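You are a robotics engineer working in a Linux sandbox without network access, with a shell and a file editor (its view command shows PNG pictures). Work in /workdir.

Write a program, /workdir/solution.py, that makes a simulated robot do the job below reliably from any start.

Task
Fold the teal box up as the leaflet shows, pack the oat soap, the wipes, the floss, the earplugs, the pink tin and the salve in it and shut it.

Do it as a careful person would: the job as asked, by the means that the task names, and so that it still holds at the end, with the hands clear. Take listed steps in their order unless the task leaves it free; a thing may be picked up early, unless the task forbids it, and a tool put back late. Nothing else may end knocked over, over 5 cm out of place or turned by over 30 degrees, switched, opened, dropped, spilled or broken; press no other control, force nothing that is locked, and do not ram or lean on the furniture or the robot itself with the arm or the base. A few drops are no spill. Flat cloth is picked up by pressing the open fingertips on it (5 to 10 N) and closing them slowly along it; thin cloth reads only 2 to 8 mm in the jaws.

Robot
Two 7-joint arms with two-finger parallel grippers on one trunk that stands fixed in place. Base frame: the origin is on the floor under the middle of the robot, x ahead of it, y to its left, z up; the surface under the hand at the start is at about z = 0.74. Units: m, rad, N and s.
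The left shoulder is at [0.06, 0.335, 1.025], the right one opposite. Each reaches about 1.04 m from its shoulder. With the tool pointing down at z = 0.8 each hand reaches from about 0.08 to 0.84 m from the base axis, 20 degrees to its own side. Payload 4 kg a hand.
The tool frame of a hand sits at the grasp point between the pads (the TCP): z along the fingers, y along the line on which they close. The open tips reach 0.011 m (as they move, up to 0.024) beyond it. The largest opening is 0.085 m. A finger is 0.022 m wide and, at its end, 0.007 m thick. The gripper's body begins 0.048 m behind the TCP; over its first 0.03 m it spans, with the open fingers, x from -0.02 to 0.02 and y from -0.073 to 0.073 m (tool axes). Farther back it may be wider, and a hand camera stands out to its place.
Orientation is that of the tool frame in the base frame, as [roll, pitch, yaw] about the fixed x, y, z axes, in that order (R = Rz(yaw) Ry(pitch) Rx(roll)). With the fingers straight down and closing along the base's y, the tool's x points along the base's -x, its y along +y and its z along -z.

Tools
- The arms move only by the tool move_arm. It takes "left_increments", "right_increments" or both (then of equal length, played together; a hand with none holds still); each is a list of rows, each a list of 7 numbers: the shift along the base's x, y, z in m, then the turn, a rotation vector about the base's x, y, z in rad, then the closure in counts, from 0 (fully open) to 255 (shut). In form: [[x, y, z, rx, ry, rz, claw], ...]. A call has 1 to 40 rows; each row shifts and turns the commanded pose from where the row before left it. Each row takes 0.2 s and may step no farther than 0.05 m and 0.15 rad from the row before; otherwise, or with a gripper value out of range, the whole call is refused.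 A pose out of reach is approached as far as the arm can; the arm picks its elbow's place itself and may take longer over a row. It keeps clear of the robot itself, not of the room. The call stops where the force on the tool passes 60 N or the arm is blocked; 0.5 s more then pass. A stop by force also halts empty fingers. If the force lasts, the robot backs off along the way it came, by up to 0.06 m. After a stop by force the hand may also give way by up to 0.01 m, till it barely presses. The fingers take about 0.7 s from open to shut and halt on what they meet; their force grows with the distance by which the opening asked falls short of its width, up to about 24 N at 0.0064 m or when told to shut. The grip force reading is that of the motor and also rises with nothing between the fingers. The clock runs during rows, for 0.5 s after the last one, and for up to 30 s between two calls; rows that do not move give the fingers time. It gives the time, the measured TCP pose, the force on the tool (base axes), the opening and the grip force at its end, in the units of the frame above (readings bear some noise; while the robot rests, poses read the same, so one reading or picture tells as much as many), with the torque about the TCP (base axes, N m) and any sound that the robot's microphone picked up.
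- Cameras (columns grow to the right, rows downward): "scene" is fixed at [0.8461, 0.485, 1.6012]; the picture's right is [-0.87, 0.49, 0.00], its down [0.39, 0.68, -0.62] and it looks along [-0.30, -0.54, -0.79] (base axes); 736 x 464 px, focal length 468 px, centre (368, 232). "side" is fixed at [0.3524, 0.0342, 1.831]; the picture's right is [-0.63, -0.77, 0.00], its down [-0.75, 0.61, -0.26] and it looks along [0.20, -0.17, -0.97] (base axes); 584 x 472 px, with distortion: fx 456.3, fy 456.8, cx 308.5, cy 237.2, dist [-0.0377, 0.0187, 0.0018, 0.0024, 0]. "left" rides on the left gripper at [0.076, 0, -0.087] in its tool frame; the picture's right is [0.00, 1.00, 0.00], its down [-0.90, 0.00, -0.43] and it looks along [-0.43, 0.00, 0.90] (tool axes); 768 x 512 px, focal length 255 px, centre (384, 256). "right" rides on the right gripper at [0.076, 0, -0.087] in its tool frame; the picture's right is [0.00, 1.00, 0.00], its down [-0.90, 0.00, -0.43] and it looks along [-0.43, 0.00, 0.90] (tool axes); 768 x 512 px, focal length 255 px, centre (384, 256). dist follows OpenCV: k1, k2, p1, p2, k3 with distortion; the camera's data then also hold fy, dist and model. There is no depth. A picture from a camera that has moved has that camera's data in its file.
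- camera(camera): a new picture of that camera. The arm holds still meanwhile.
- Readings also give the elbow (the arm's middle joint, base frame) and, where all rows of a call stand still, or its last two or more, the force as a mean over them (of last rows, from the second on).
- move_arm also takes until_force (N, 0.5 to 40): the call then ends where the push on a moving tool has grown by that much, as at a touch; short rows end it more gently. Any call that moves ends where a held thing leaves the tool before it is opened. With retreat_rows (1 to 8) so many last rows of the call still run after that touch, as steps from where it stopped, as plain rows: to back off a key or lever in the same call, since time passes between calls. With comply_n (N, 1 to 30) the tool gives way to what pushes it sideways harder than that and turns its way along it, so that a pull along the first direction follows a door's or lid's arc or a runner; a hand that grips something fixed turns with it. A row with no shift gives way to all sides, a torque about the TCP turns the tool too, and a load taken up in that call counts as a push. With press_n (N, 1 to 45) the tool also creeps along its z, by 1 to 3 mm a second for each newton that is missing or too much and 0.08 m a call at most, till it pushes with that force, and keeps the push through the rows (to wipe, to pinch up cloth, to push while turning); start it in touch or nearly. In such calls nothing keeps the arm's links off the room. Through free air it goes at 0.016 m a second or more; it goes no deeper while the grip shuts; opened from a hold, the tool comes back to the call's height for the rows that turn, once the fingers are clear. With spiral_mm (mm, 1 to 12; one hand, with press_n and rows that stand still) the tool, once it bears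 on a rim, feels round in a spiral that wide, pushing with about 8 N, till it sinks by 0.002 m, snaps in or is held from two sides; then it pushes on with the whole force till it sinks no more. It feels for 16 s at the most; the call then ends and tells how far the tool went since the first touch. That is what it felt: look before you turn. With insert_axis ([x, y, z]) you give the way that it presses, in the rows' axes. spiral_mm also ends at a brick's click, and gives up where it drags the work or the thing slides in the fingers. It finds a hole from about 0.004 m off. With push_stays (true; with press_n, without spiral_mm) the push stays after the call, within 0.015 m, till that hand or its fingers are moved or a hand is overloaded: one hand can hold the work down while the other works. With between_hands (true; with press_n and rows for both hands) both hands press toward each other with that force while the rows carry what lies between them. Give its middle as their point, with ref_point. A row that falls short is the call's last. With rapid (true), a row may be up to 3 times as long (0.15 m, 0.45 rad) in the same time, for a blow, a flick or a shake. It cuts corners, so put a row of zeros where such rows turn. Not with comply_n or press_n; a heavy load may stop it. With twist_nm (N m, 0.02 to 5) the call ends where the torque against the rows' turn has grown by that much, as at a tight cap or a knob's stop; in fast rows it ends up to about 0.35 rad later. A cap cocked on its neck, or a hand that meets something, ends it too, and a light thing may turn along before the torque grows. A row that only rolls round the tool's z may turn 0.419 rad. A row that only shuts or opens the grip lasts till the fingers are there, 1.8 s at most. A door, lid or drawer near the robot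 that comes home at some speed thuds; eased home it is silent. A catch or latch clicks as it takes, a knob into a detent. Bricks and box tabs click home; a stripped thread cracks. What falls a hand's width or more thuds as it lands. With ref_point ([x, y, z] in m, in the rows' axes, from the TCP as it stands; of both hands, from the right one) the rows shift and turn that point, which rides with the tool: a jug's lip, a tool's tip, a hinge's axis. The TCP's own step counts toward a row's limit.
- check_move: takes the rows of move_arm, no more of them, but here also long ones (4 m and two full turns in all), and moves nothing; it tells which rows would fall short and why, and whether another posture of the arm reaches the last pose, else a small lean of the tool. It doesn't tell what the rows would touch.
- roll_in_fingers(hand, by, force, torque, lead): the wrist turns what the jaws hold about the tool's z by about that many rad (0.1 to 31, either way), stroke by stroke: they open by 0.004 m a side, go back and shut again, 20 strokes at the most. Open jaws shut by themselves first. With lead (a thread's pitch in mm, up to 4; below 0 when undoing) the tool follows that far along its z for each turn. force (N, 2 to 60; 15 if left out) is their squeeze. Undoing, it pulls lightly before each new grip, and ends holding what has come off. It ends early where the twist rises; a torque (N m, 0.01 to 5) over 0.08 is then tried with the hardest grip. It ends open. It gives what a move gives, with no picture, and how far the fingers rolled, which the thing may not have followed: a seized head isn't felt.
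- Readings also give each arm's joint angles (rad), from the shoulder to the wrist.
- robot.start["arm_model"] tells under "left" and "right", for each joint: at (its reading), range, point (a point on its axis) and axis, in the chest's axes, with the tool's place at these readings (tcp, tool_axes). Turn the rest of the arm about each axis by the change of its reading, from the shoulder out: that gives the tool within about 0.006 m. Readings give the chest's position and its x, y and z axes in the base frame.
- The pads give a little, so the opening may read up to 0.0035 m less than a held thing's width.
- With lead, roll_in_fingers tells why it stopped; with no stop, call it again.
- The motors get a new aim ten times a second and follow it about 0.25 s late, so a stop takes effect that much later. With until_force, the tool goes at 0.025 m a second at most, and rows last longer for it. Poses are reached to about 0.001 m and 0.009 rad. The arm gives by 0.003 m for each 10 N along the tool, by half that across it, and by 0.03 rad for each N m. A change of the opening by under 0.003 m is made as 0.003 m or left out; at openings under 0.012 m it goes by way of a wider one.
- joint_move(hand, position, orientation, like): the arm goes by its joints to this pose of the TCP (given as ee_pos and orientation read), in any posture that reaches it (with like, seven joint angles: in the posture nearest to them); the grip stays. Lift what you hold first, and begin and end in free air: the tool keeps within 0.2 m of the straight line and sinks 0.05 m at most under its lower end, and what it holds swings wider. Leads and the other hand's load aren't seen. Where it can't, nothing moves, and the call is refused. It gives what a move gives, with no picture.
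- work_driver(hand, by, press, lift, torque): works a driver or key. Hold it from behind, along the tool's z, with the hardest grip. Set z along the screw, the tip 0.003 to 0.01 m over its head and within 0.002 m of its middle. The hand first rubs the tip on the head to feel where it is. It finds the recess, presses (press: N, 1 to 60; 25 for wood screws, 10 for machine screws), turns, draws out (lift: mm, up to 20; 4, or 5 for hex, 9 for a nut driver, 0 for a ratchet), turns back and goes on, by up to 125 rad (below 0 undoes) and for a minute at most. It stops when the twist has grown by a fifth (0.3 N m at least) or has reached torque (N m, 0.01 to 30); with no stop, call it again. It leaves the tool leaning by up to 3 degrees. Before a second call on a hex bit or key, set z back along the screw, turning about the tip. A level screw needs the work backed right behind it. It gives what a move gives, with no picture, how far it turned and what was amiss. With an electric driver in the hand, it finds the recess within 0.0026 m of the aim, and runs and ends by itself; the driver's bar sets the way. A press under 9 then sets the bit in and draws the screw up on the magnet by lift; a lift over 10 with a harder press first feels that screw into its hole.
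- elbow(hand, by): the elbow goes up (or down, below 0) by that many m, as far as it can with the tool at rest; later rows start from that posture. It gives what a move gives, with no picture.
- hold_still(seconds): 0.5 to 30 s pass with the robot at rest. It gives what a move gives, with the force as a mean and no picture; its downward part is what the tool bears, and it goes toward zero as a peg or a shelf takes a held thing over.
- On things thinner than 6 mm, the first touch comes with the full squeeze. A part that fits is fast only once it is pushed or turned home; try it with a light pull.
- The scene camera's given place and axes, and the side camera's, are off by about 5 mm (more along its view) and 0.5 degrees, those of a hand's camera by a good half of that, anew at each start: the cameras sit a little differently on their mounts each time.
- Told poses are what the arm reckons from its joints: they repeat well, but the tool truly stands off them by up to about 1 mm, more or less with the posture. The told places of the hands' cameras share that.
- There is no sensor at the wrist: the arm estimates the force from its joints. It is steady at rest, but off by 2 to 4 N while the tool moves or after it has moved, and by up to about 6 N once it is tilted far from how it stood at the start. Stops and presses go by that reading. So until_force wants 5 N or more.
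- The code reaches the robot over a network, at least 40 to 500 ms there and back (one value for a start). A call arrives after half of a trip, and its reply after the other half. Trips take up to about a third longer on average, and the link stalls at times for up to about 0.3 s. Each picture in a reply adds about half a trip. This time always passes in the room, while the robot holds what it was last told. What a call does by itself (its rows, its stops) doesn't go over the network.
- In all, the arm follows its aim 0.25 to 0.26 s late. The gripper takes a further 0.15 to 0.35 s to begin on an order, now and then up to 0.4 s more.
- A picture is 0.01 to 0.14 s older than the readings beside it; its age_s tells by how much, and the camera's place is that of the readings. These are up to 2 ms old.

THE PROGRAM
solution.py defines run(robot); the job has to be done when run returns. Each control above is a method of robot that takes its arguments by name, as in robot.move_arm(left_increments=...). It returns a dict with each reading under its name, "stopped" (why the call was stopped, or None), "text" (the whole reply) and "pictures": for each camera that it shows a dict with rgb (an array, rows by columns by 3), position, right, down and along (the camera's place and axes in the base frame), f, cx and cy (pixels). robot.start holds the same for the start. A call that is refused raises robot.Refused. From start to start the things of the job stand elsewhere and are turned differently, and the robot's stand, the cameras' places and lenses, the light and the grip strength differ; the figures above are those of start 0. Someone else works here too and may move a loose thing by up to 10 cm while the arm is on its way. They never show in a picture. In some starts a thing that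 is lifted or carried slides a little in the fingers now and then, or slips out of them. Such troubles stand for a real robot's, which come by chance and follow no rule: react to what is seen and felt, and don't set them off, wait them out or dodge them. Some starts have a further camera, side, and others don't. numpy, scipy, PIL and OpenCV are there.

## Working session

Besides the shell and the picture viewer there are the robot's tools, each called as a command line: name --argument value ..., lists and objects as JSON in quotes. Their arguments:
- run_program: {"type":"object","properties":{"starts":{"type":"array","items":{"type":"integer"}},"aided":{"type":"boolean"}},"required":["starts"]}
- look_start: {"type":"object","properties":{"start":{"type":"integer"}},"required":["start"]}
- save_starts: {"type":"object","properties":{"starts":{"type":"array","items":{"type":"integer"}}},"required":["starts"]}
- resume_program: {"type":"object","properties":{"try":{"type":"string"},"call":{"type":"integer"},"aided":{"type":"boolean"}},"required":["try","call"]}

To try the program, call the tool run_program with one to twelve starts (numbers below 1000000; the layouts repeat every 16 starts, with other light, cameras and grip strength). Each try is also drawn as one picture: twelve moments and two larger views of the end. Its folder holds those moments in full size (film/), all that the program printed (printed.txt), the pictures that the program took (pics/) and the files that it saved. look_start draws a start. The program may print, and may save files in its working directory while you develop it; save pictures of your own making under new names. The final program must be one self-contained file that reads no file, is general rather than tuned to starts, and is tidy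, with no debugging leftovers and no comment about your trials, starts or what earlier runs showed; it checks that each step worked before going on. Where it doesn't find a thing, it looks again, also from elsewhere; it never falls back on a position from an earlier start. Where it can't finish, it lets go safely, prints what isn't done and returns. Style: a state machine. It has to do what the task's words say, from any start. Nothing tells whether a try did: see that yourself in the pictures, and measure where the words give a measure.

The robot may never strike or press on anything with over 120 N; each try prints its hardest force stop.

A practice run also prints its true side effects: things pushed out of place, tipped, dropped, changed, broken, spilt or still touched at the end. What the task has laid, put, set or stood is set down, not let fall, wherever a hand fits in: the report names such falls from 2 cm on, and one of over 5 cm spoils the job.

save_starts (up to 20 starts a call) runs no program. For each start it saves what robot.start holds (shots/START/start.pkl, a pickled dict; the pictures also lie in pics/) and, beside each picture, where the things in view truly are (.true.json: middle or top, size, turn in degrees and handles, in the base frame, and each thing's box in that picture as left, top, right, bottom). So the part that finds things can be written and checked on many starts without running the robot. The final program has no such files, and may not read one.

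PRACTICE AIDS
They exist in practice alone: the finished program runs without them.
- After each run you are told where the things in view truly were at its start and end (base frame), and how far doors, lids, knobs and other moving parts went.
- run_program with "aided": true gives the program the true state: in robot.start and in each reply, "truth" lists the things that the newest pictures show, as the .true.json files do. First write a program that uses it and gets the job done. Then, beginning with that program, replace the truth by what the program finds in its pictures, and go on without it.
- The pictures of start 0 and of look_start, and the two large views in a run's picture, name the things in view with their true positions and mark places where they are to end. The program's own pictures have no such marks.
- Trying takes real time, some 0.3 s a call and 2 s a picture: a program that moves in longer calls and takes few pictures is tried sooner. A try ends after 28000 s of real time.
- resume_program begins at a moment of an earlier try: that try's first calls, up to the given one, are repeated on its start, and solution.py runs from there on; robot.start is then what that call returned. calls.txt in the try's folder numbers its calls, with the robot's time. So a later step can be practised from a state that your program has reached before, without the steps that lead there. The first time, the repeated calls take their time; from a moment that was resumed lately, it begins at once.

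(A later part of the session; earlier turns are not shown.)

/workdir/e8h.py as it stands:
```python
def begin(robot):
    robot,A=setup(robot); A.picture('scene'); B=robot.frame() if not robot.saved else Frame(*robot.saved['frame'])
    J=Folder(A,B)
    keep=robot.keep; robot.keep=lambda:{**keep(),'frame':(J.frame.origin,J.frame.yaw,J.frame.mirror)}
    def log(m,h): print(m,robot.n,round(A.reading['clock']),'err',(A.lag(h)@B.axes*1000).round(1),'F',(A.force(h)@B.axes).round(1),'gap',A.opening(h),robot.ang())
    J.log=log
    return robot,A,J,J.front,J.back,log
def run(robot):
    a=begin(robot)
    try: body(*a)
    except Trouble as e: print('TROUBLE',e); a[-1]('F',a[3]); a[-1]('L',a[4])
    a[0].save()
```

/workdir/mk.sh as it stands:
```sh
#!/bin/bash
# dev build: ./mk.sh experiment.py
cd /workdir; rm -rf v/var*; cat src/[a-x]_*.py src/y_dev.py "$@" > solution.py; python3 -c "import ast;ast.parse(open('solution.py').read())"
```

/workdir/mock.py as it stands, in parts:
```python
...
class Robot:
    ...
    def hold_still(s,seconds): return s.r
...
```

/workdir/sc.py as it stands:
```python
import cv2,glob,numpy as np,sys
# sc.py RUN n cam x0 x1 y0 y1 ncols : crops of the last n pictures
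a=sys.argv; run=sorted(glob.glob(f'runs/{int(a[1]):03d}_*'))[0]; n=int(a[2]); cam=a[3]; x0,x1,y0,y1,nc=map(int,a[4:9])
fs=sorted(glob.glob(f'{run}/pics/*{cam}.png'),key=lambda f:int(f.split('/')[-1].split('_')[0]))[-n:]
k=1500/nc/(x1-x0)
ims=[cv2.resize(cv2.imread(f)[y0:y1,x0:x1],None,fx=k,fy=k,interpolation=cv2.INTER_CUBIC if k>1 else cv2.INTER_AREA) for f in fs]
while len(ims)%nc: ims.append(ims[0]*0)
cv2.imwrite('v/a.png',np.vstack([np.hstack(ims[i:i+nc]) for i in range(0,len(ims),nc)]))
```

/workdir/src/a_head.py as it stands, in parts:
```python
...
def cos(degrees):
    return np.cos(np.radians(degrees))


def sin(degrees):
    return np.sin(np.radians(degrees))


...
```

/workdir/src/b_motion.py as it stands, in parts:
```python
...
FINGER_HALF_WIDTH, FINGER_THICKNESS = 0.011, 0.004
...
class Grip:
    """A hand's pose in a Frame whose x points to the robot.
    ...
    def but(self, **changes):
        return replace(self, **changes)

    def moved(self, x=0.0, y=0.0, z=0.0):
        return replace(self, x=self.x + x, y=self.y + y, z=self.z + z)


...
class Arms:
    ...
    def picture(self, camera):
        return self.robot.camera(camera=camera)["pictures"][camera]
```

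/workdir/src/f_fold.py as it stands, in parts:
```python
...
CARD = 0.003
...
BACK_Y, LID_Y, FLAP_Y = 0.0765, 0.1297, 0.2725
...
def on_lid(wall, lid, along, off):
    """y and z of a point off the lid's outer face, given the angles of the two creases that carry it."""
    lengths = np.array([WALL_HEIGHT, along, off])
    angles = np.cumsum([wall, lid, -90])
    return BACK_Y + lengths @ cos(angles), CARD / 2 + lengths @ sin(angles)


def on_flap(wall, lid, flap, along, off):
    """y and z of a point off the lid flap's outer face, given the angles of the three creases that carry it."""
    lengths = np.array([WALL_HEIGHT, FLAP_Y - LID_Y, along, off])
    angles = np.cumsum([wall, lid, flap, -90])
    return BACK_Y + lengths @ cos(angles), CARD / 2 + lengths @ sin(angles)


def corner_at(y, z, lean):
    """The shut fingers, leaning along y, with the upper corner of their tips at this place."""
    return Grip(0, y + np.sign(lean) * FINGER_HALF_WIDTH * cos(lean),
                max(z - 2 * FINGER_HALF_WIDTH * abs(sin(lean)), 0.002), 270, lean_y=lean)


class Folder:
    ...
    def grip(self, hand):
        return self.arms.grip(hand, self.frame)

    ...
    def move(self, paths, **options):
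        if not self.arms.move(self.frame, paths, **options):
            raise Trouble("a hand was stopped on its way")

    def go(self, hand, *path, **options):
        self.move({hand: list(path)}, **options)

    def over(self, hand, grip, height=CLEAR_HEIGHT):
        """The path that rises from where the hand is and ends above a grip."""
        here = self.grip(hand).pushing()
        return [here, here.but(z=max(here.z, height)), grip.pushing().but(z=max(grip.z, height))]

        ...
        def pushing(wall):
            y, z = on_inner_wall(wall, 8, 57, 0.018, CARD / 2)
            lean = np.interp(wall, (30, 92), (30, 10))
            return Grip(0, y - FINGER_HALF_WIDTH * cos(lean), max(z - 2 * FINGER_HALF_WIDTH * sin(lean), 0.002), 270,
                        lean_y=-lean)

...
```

resume_program --try "runs/035_start13" --call 122 --aided true

```text
start 13: the program ran to its end; ended at 314 s after 18 calls; force stops 0; side effects: none; picture: runs/037_start13/film.png
truly, at the start (base frame, m): teal box middle [0.581, 0.1, 0.741], turned -177.0 degrees; oat soap middle [0.484, 0.487, 0.75], turned 178.0 degrees; teal box inside top [0.581, 0.098, 0.743], turned -177.0 degrees; wipes middle [0.79, 0.367, 0.749], turned -132.0 degrees; floss middle [0.663, 0.41, 0.748], turned 49.0 degrees; earplugs middle [0.589, -0.312, 0.75], turned 154.0 degrees; pink tin middle [0.458, -0.235, 0.749], turned -106.0 degrees; salve middle [0.703, -0.246, 0.749], turned -96.0 degrees; teal box right lid wing middle [0.486, -0.111, 0.741], turned to 0.0 degrees (shut 90.0, open 0.0); teal box lid middle [0.593, -0.101, 0.741], turned to 0.0 degrees (shut 90.0, open 0.0); teal box lid flap middle [0.599, -0.195, 0.741], turned to 0.0 degrees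 (shut 90.0, open 0.0); teal box right back ear middle [0.469, -0.01, 0.741], turned to 0.0 degrees (shut 90.0, open 0.0); teal box back wall middle [0.587, -0.003, 0.741], turned to -0.0 degrees (shut 90.0, open 0.0); teal box left lid wing middle [0.7, -0.098, 0.741], turned to 0.0 degrees (shut 90.0, open 0.0); teal box inner wall middle [0.571, 0.262, 0.741], turned to -0.0 degrees (shut 90.0, open 0.0); teal box wall top middle [0.573, 0.233, 0.741], turned to -0.0 degrees (shut 90.0, open 0.0)
truly, at the end (base frame, m): teal box middle [0.57, 0.25, 0.741], turned -177.0 degrees; oat soap middle [0.484, 0.487, 0.75], turned 178.0 degrees; teal box inside top [0.57, 0.248, 0.743], turned -177.0 degrees; wipes middle [0.79, 0.367, 0.749], turned -132.0 degrees; floss middle [0.663, 0.41, 0.748], turned 49.0 degrees; earplugs middle [0.589, -0.312, 0.75], turned 154.0 degrees; pink tin middle [0.458, -0.235, 0.749], turned -106.0 degrees; salve middle [0.703, -0.246, 0.749], turned -96.0 degrees; teal box lid middle [0.578, 0.101, 0.841], turned to 19.4 degrees (shut 90.0, open 0.0); teal box back wall middle [0.575, 0.154, 0.76], turned to 42.8 degrees (shut 90.0, open 0.0); teal box right lid wing middle [0.49, 0.113, 0.853], turned to 90.2 degrees (shut 90.0, open 0.0); teal box left lid wing middle [0.664, 0.123, 0.853], turned to 90.2 degrees (shut 90.0, open 0.0); teal box right back ear middle [0.512, 0.174, 0.767], turned to 90.9 degrees (shut 90.0, open 0.0); teal box left back ear middle [0.635, 0.181, 0.767], turned to 91.4 degrees (shut 90.0, open 0.0); teal box lid flap middle [0.58, 0.073, 0.926], turned to 39.6 degrees (shut 90.0, open 0.0); teal box right side middle [0.479, 0.245, 0.768], turned to 91.2 degrees (shut 90.0, open 0.0)
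truly, parts that move: teal box right lid wing turns from 90 (shut) to 0 (open) degrees: 0 at the start, 0 to 90.2 on the way, 90.2 at the end; teal box lid turns from 90 (shut) to 0 (open) degrees: 0 at the start, 0 to 47.8 on the way, 19.4 at the end; teal box lid flap turns from 90 (shut) to 0 (open) degrees: 0 at the start, 0 to 51.4 on the way, 39.6 at the end; teal box right back ear turns from 90 (shut) to 0 (open) degrees: 0 at the start, 0 to 90.9 on the way, 90.9 at the end; teal box back wall turns from 90 (shut) to 0 (open) degrees: -0 at the start, -0 to 90.5 on the way, 42.8 at the end; teal box left lid wing turns from 90 (shut) to 0 (open) degrees: 0 at the start, 0 to 90.3 on the way, 90.2 at the end; teal box inner wall turns from 90 (shut) to 0 (open) degrees: -0 at the start, -0 to 87.4 on the way, 87.4 at the end; teal box wall top turns from 90 (shut) to 0 (open) degrees: -0 at the start, -0 to 91.9 on the way, 91.9 at the end
```

```bash
cd /workdir && ./ll; python3 sc.py 37 10 scene 300 500 150 310 5
```

```text
== runs/037_start13
resumed /workdir/runs/035_start13/states.pkl 114 0.005200000000000375
up 118 291 err [-0.5 1.5 -0.5] F [-0.9 2. -0.3] gap 0.0 [0.579, 0.1, 0.746] -177.0 3 bw=90 fw=90 iw=87 llw=90 l=7 lf=51 rlw=90 wt=92
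lid50 120 294 err [-0.8 3.5 -0.3] F [1. 5.2 3.3] gap 0.0 [0.579, 0.101, 0.746] -177.0 4 bw=90 fw=90 iw=87 lbe=92 llw=90 l=48 lf=49 wt=92
F touch 122 298 err [2.6 0.6 0.4] F [-0.2 -1.6 0.6] gap 0.0444 [0.57, 0.241, 0.741] -177.0 0 bw=41 lbe=92 llw=90 ls=91 l=15 lf=41 rbe=91 rlw=90
F takes 124 300 err [3.5 0.8 1.1] F [1.5 -0.5 -0.2] gap 0.0444 [0.57, 0.241, 0.741] -177.0 0 bw=41 lbe=92 llw=90 l=16 lf=40 rbe=91 rlw=90 rs=91
stop 126 305 err [-0.9 1.1 0.1] F [0.1 1.3 -1.6] gap 0.0 [0.57, 0.25, 0.741] -177.0 0 bw=42 lbe=91 llw=90 l=19 lf=35 rbe=91 rlw=90 rs=91
bent 128 307 err [2.5 1.1 1.3] F [1.9 0.7 -0.8] gap 0.0292 [0.57, 0.25, 0.741] -177.0 0 bw=43 lbe=91 llw=90 l=19 lf=40 rbe=91 rlw=90 rs=91
L 128 307 err [-0.4 -2.7 0.2] F [-0.4 0.8 -1.2] gap 0.0 [0.57, 0.25, 0.741] -177.0 0 bw=43 lbe=91 llw=90 l=19 lf=40 rbe=91 rlw=90 rs=91
in 130 310 err [3.2 0.7 0.5] F [3. 0.8 -0.9] gap 0.0325 [0.57, 0.25, 0.741] -177.0 0 bw=43 lbe=91 llw=90 l=19 lf=40 rbe=91 rlw=90 rs=91
 >> 132 move_arm left hand out of reach, approached as far as the arm can: row 8 (row 8: the arm would meet the other arm; short by 0.002 m and 0.087 rad)
TROUBLE a hand was stopped on its way
F 132 314 err [0. 0. 0.] F [0.8 -0.4 1.3] gap 0.0292 [0.57, 0.25, 0.741] -177.0 0 bw=43 lbe=91 llw=90 ls=91 l=19 lf=40 rbe=91 rlw=90
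L 132 314 err [0. 0. 0.] F [0.2 0.5 -1.4] gap 0.0 [0.57, 0.25, 0.741] -177.0 0 bw=43 lbe=91 llw=90 ls=91 l=19 lf=40 rbe=91 rlw=90
```

View /workdir/v/a.png

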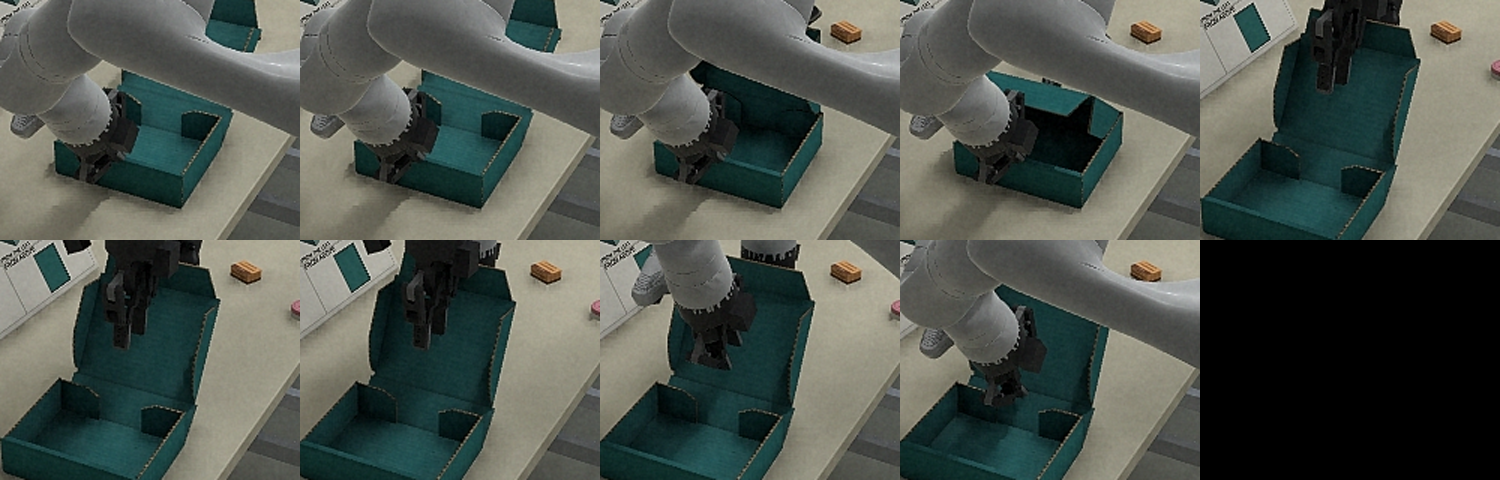

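```bash
cd /workdir
cat > e18.py <<'E'
def body(robot,A,J,F,L,log):
    def lg(m,h): A.picture('scene'); log(m,h)
    rim=corner_at(-.0783+.006*cos(40),.0562+.006*sin(40),-40)
    J.go(F,*J.over(F,rim.moved(y=-.005)),rim.moved(y=-.005,z=.006)); J.go(F,rim,rim.pushing(0,7,-24),step=.004); lg('rim',F)
    def p(w,l): return corner_at(*on_lid(w,l,np.interp(w+l,(45,105,140,155),(.072,.080,.081,.078)),CARD/2),np.interp(w+l,(45,105),(58,38)))
    o=p(38,5).moved(y=.02,z=-.01)
    J.go(L,o.moved(y=.11,z=.05),o.moved(y=.08),o)
    J.go(L,*[p(*a) for a in ((38,5),(48,8),(58,11),(68,13),(78,15),(88,17))]); lg('up',L)
    J.go(L,*[p(90,l) for l in (24,31,38,45,52,59,65)]); lg('lid65',L); log('F',F)
    def astride(l,f,r=.024):
        a=np.array(on_lid(90,l,FLAP_Y-LID_Y-r,CARD/2)); b=np.array(on_flap(90,l,f,r,CARD/2))
        gap=np.linalg.norm(a-b); lean=np.degrees(np.arctan2(*(a-b)[::-1])); y,z=(a+b)/2
        return Grip(0,y,z-(gap/2+FINGER_THICKNESS)*abs(sin(lean)),lean_y=-lean,gap=gap)
    a=astride(65,51)
    J.go(F,rim,rim.moved(y=-.004),rim.moved(y=-.01),step=.002); lg('F off',L)
    J.go(F,rim.moved(y=-.05,z=.02),Grip(0,-.14,.13,lean_y=-15,gap=a.gap),a.moved(z=.025),a); lg('F touch',F)
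    J.go(F,astride(67,53),step=.01); lg('F takes',F)
    stop=corner_at(BACK_Y+CARD/2,.046,15)
    h=J.grip(L)
    J.go(L,h.moved(y=.01,z=.015),h.but(y=.11,z=.09),stop.moved(y=.025,z=.02),stop.moved(y=.02),stop); lg('stop',L)
    J.move({F:[astride(*a) for a in ((66,64),(65,75),(64,86),(64,96),(64,105),(65,112))],L:[stop.pushing(y=-k) for k in (1,2,3,4)]},step=.01); lg('bent',F); log('L',L)
    J.go(F,astride(69,112),astride(74,110),astride(79,102),step=.005); lg('in',F); A.picture(F)
    def top(l,lean,gap=.03):
        y,z=on_lid(90,l,FLAP_Y-LID_Y-.024,CARD/2)
        return Grip(0,y-gap/2*cos(lean),z-gap/2*sin(lean)-(gap/2+FINGER_THICKNESS)*abs(sin(lean)),lean_y=-lean,gap=gap)
    J.move({F:[top(79,20),top(80,8),top(82,-3)],L:[stop]},step=.005); lg('let',F)
    J.go(F,top(90,-3),top(90,-3).pushing(z=-8),step=.004); lg('shut',F)
    g=top(90,-3)
    J.move({F:[g,g.but(z=.12),g.but(y=-.2,z=.15)],L:[stop.moved(y=.02),stop.moved(y=.03,z=.1),stop.moved(y=.1,z=.1)]}); lg('free',F)
    robot.hold_still(seconds=5); lg('later',F); A.picture(F); A.picture(L)
E
./mk.sh e8h.py e18.py; python3 mock.py
```

```text
mock ok 0. 0. 8.] gap 0.03 [0.581, 0.1, 0.741] -177 0 
free 30 46 err [0. 0. 0.] F [0. 0. 0.] gap 0.03 [0.581, 0.1, 0.741] -177 0 
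later 32 46 err [0. 0. 0.] F [0. 0. 0.] gap 0.03 [0.581, 0.1, 0.741] -177 0 
```

resume_program --try "runs/034_start13" --call 118 --aided true

```text
start 13: the program ran to its end; ended at 330 s after 32 calls; force stops 0; side effects: none; picture: runs/038_start13/film.png
truly, at the start (base frame, m): teal box middle [0.581, 0.1, 0.741], turned -177.0 degrees; oat soap middle [0.484, 0.487, 0.75], turned 178.0 degrees; teal box inside top [0.581, 0.098, 0.743], turned -177.0 degrees; wipes middle [0.79, 0.367, 0.749], turned -132.0 degrees; floss middle [0.663, 0.41, 0.748], turned 49.0 degrees; earplugs middle [0.589, -0.312, 0.75], turned 154.0 degrees; pink tin middle [0.458, -0.235, 0.749], turned -106.0 degrees; salve middle [0.703, -0.246, 0.749], turned -96.0 degrees; teal box right lid wing middle [0.486, -0.111, 0.741], turned to 0.0 degrees (shut 90.0, open 0.0); teal box lid middle [0.593, -0.101, 0.741], turned to 0.0 degrees (shut 90.0, open 0.0); teal box lid flap middle [0.599, -0.195, 0.741], turned to 0.0 degrees (shut 90.0, open 0.0); teal box right back ear middle [0.469, -0.01, 0.741], turned to 0.0 degrees (shut 90.0, open 0.0); teal box back wall middle [0.587, -0.003, 0.741], turned to -0.0 degrees (shut 90.0, open 0.0); teal box left lid wing middle [0.7, -0.098, 0.741], turned to 0.0 degrees (shut 90.0, open 0.0); teal box inner wall middle [0.571, 0.262, 0.741], turned to -0.0 degrees (shut 90.0, open 0.0); teal box wall top middle [0.573, 0.233, 0.741], turned to -0.0 degrees (shut 90.0, open 0.0)
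truly, at the end (base frame, m): teal box middle [0.579, 0.105, 0.741], turned -176.0 degrees; oat soap middle [0.484, 0.487, 0.75], turned 178.0 degrees; teal box inside top [0.579, 0.103, 0.743], turned -176.0 degrees; wipes middle [0.79, 0.367, 0.749], turned -132.0 degrees; floss middle [0.663, 0.41, 0.748], turned 49.0 degrees; earplugs middle [0.589, -0.312, 0.75], turned 154.0 degrees; pink tin middle [0.458, -0.235, 0.749], turned -106.0 degrees; salve middle [0.703, -0.246, 0.749], turned -96.0 degrees; teal box wall top middle [0.574, 0.178, 0.794], turned to 90.5 degrees (shut 90.0, open 0.0); teal box back wall middle [0.584, 0.027, 0.768], turned to 87.7 degrees (shut 90.0, open 0.0); teal box front wall middle [0.574, 0.181, 0.768], turned to 89.5 degrees (shut 90.0, open 0.0); teal box inner wall middle [0.575, 0.174, 0.768], turned to 88.7 degrees (shut 90.0, open 0.0); teal box lid flap middle [0.575, 0.17, 0.769], turned to 86.2 degrees (shut 90.0, open 0.0); teal box left back ear middle [0.645, 0.035, 0.767], turned to 89.5 degrees (shut 90.0, open 0.0); teal box right back ear middle [0.522, 0.027, 0.767], turned to 89.5 degrees (shut 90.0, open 0.0); teal box lid middle [0.579, 0.098, 0.793], turned to 93.5 degrees (shut 90.0, open 0.0)
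truly, parts that move: teal box right lid wing turns from 90 (shut) to 0 (open) degrees: 0 at the start, 0 to 90.2 on the way, 90.2 at the end; teal box lid turns from 90 (shut) to 0 (open) degrees: 0 at the start, -0.1 to 93.5 on the way, 93.5 at the end; teal box lid flap turns from 90 (shut) to 0 (open) degrees: 0 at the start, 0 to 100.4 on the way, 86.2 at the end; teal box right back ear turns from 90 (shut) to 0 (open) degrees: 0 at the start, 0 to 90.9 on the way, 89.5 at the end; teal box back wall turns from 90 (shut) to 0 (open) degrees: -0 at the start, -0 to 90.5 on the way, 87.7 at the end; teal box left lid wing turns from 90 (shut) to 0 (open) degrees: 0 at the start, 0 to 90.3 on the way, 90.3 at the end; teal box inner wall turns from 90 (shut) to 0 (open) degrees: -0 at the start, -0 to 88.7 on the way, 88.7 at the end; teal box wall top turns from 90 (shut) to 0 (open) degrees: -0 at the start, -0 to 91.9 on the way, 90.5 at the end
```

```bash
cd /workdir && ./ll; python3 sc.py 38 13 scene 300 500 150 310 5
```

```text
== runs/038_start13
resumed /workdir/runs/034_start13/states.pkl 111 0.010799999999999954
rim 115 281 err [2.9 2.4 -1.5] F [3.2 -3.8 19. ] gap 0.0 [0.579, 0.1, 0.741] -177.0 0 fw=90 iw=88 llw=90 ls=91 lf=51 rs=91 wt=92
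up 118 288 err [-1.4 3.4 -0.9] F [1.7 1.8 0.1] gap 0.0 [0.579, 0.099, 0.742] -177.0 0 bw=90 fw=90 iw=88 llw=90 l=11 lf=51 rlw=90 wt=92
lid65 120 290 err [-1. 1.4 1.7] F [1.5 1. 4.8] gap 0.0 [0.579, 0.099, 0.741] -177.0 0 bw=90 fw=90 iw=88 llw=90 l=68 lf=51 rlw=90 wt=92
F 120 290 err [3. 2.2 -1.9] F [3.6 -3.7 17.4] gap 0.0 [0.579, 0.099, 0.741] -177.0 0 bw=90 fw=90 iw=88 llw=90 l=68 lf=51 rlw=90 wt=92
F off 122 293 err [-1.1 2.5 -0.7] F [1.4 0.1 2.6] gap 0.0 [0.579, 0.099, 0.741] -177.0 0 bw=90 fw=90 iw=88 lbe=92 llw=90 l=70 lf=44 wt=92
F touch 124 299 err [2.9 1. 0.1] F [0.9 1.4 0.2] gap 0.0449 [0.579, 0.1, 0.741] -177.0 0 bw=90 fw=90 iw=88 lbe=92 llw=90 l=69 lf=44 wt=92
F takes 126 301 err [3.2 1.3 0.6] F [0.9 1.2 -0.8] gap 0.0449 [0.579, 0.1, 0.741] -177.0 0 bw=90 fw=90 iw=88 lbe=92 llw=90 l=69 lf=44 wt=92
stop 128 305 err [-0.9 1.9 -0.2] F [1. 0.3 0.2] gap 0.0 [0.579, 0.099, 0.741] -177.0 0 bw=90 fw=90 iw=88 lbe=92 l=67 lf=49 rbe=91 wt=92
bent 130 308 err [2.6 -0.7 1.4] F [2.5 -3.4 1.4] gap 0.0296 [0.579, 0.101, 0.741] -177.0 0 bw=86 fw=90 iw=88 lbe=92 l=69 lf=100 rbe=91 wt=91
L 130 308 err [-0.8 1.8 -0.6] F [0.8 4.4 1. ] gap 0.0 [0.579, 0.101, 0.741] -177.0 0 bw=86 fw=90 iw=88 lbe=92 l=69 lf=100 rbe=91 wt=91
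in 132 312 err [3.1 -0.1 0.6] F [2.8 -3.9 0.8] gap 0.0328 [0.579, 0.102, 0.742] -177.0 0 bw=87 fw=90 iw=88 lbe=91 l=82 lf=96 rbe=91 wt=91
let 135 315 err [3.1 0.7 0.7] F [2.4 0.7 0.9] gap 0.0296 [0.579, 0.104, 0.741] -176.0 0 bw=87 fw=90 iw=88 lbe=90 l=84 lf=92 rbe=90 wt=91
shut 137 318 err [3.4 0.2 -2.1] F [1.3 1.9 6.1] gap 0.0296 [0.579, 0.105, 0.741] -176.0 0 bw=88 fw=90 iw=89 lbe=90 l=94 lf=86 rbe=90 wt=90
free 139 321 err [3. 0.1 0.5] F [1.7 0. -0.9] gap 0.0296 [0.579, 0.105, 0.741] -176.0 0 bw=88 fw=90 iw=89 lbe=90 l=94 lf=86 rbe=90 wt=90
later 141 321 err [3. 0.1 0.5] F [1.7 0. -0.9] gap 0.0296 [0.579, 0.105, 0.741] -176.0 0 bw=88 fw=90 iw=89 lbe=90 l=94 lf=86 rbe=90 wt=90
```

View /workdir/v/a.png

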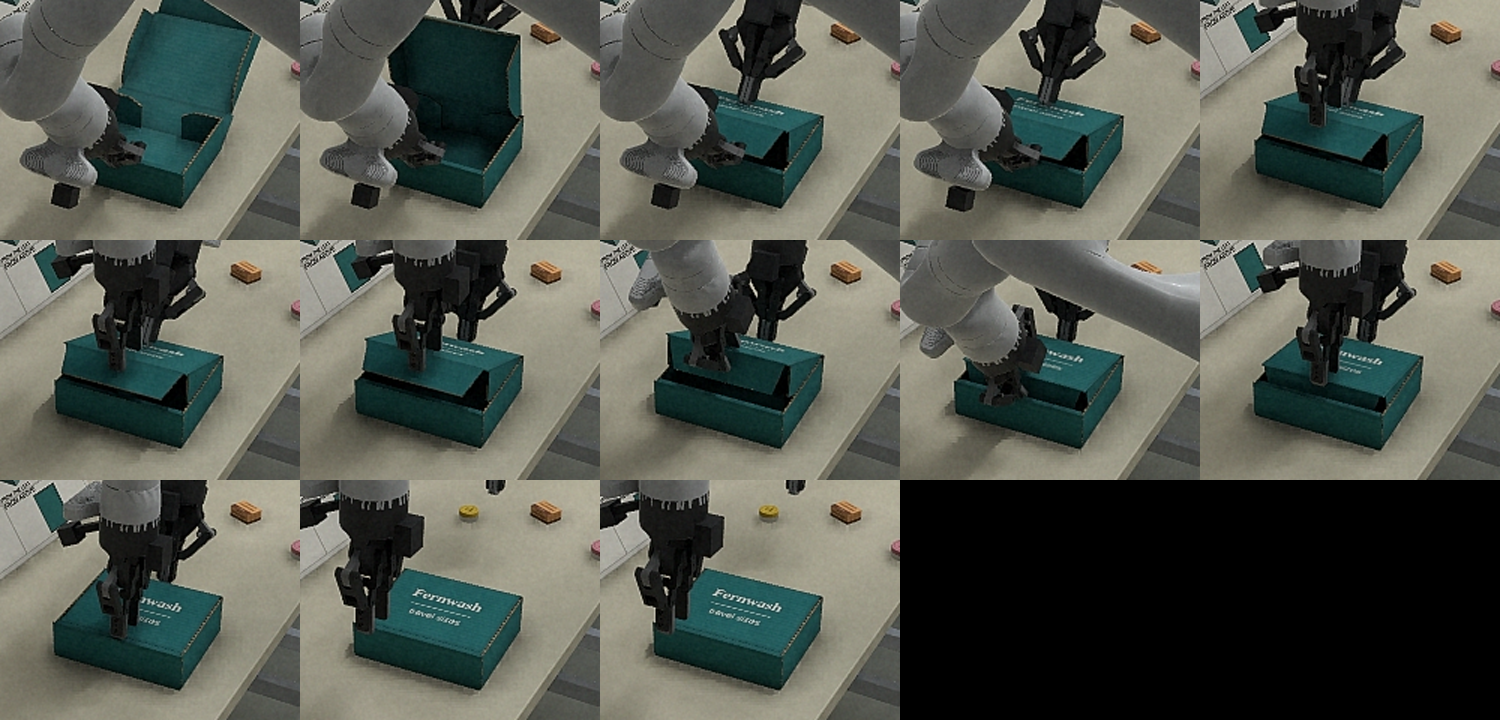

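```bash
cd /workdir && ls && wc -l src/*.py e*.py
```

```text
e1.py
e10.py
e11.py
e12.py
e13.py
e14.py
e15.py
e16.py
e17.py
e18.py
e2.py
e3.py
e4.py
e5.py
e6.py
e7.py
e8.py
e8h.py
e9.py
fitc.py
hinge.py
lib0.py
ll
m.py
mk.sh
mock.py
pics
runs
sc.py
shots
solution.py
src
start0
tr.py
v
vis.py
   27 src/a_head.py
  178 src/b_motion.py
  185 src/f_fold.py
   56 src/y_dev.py
   33 e1.py
   29 e10.py
   27 e11.py
   25 e12.py
    8 e13.py
   39 e14.py
   29 e15.py
   14 e16.py
   17 e17.py
   30 e18.py
   25 e2.py
   18 e3.py
   38 e4.py
   34 e5.py
   23 e6.py
   16 e7.py
   26 e8.py
   12 e8h.py
   12 e9.py
  901 total
```

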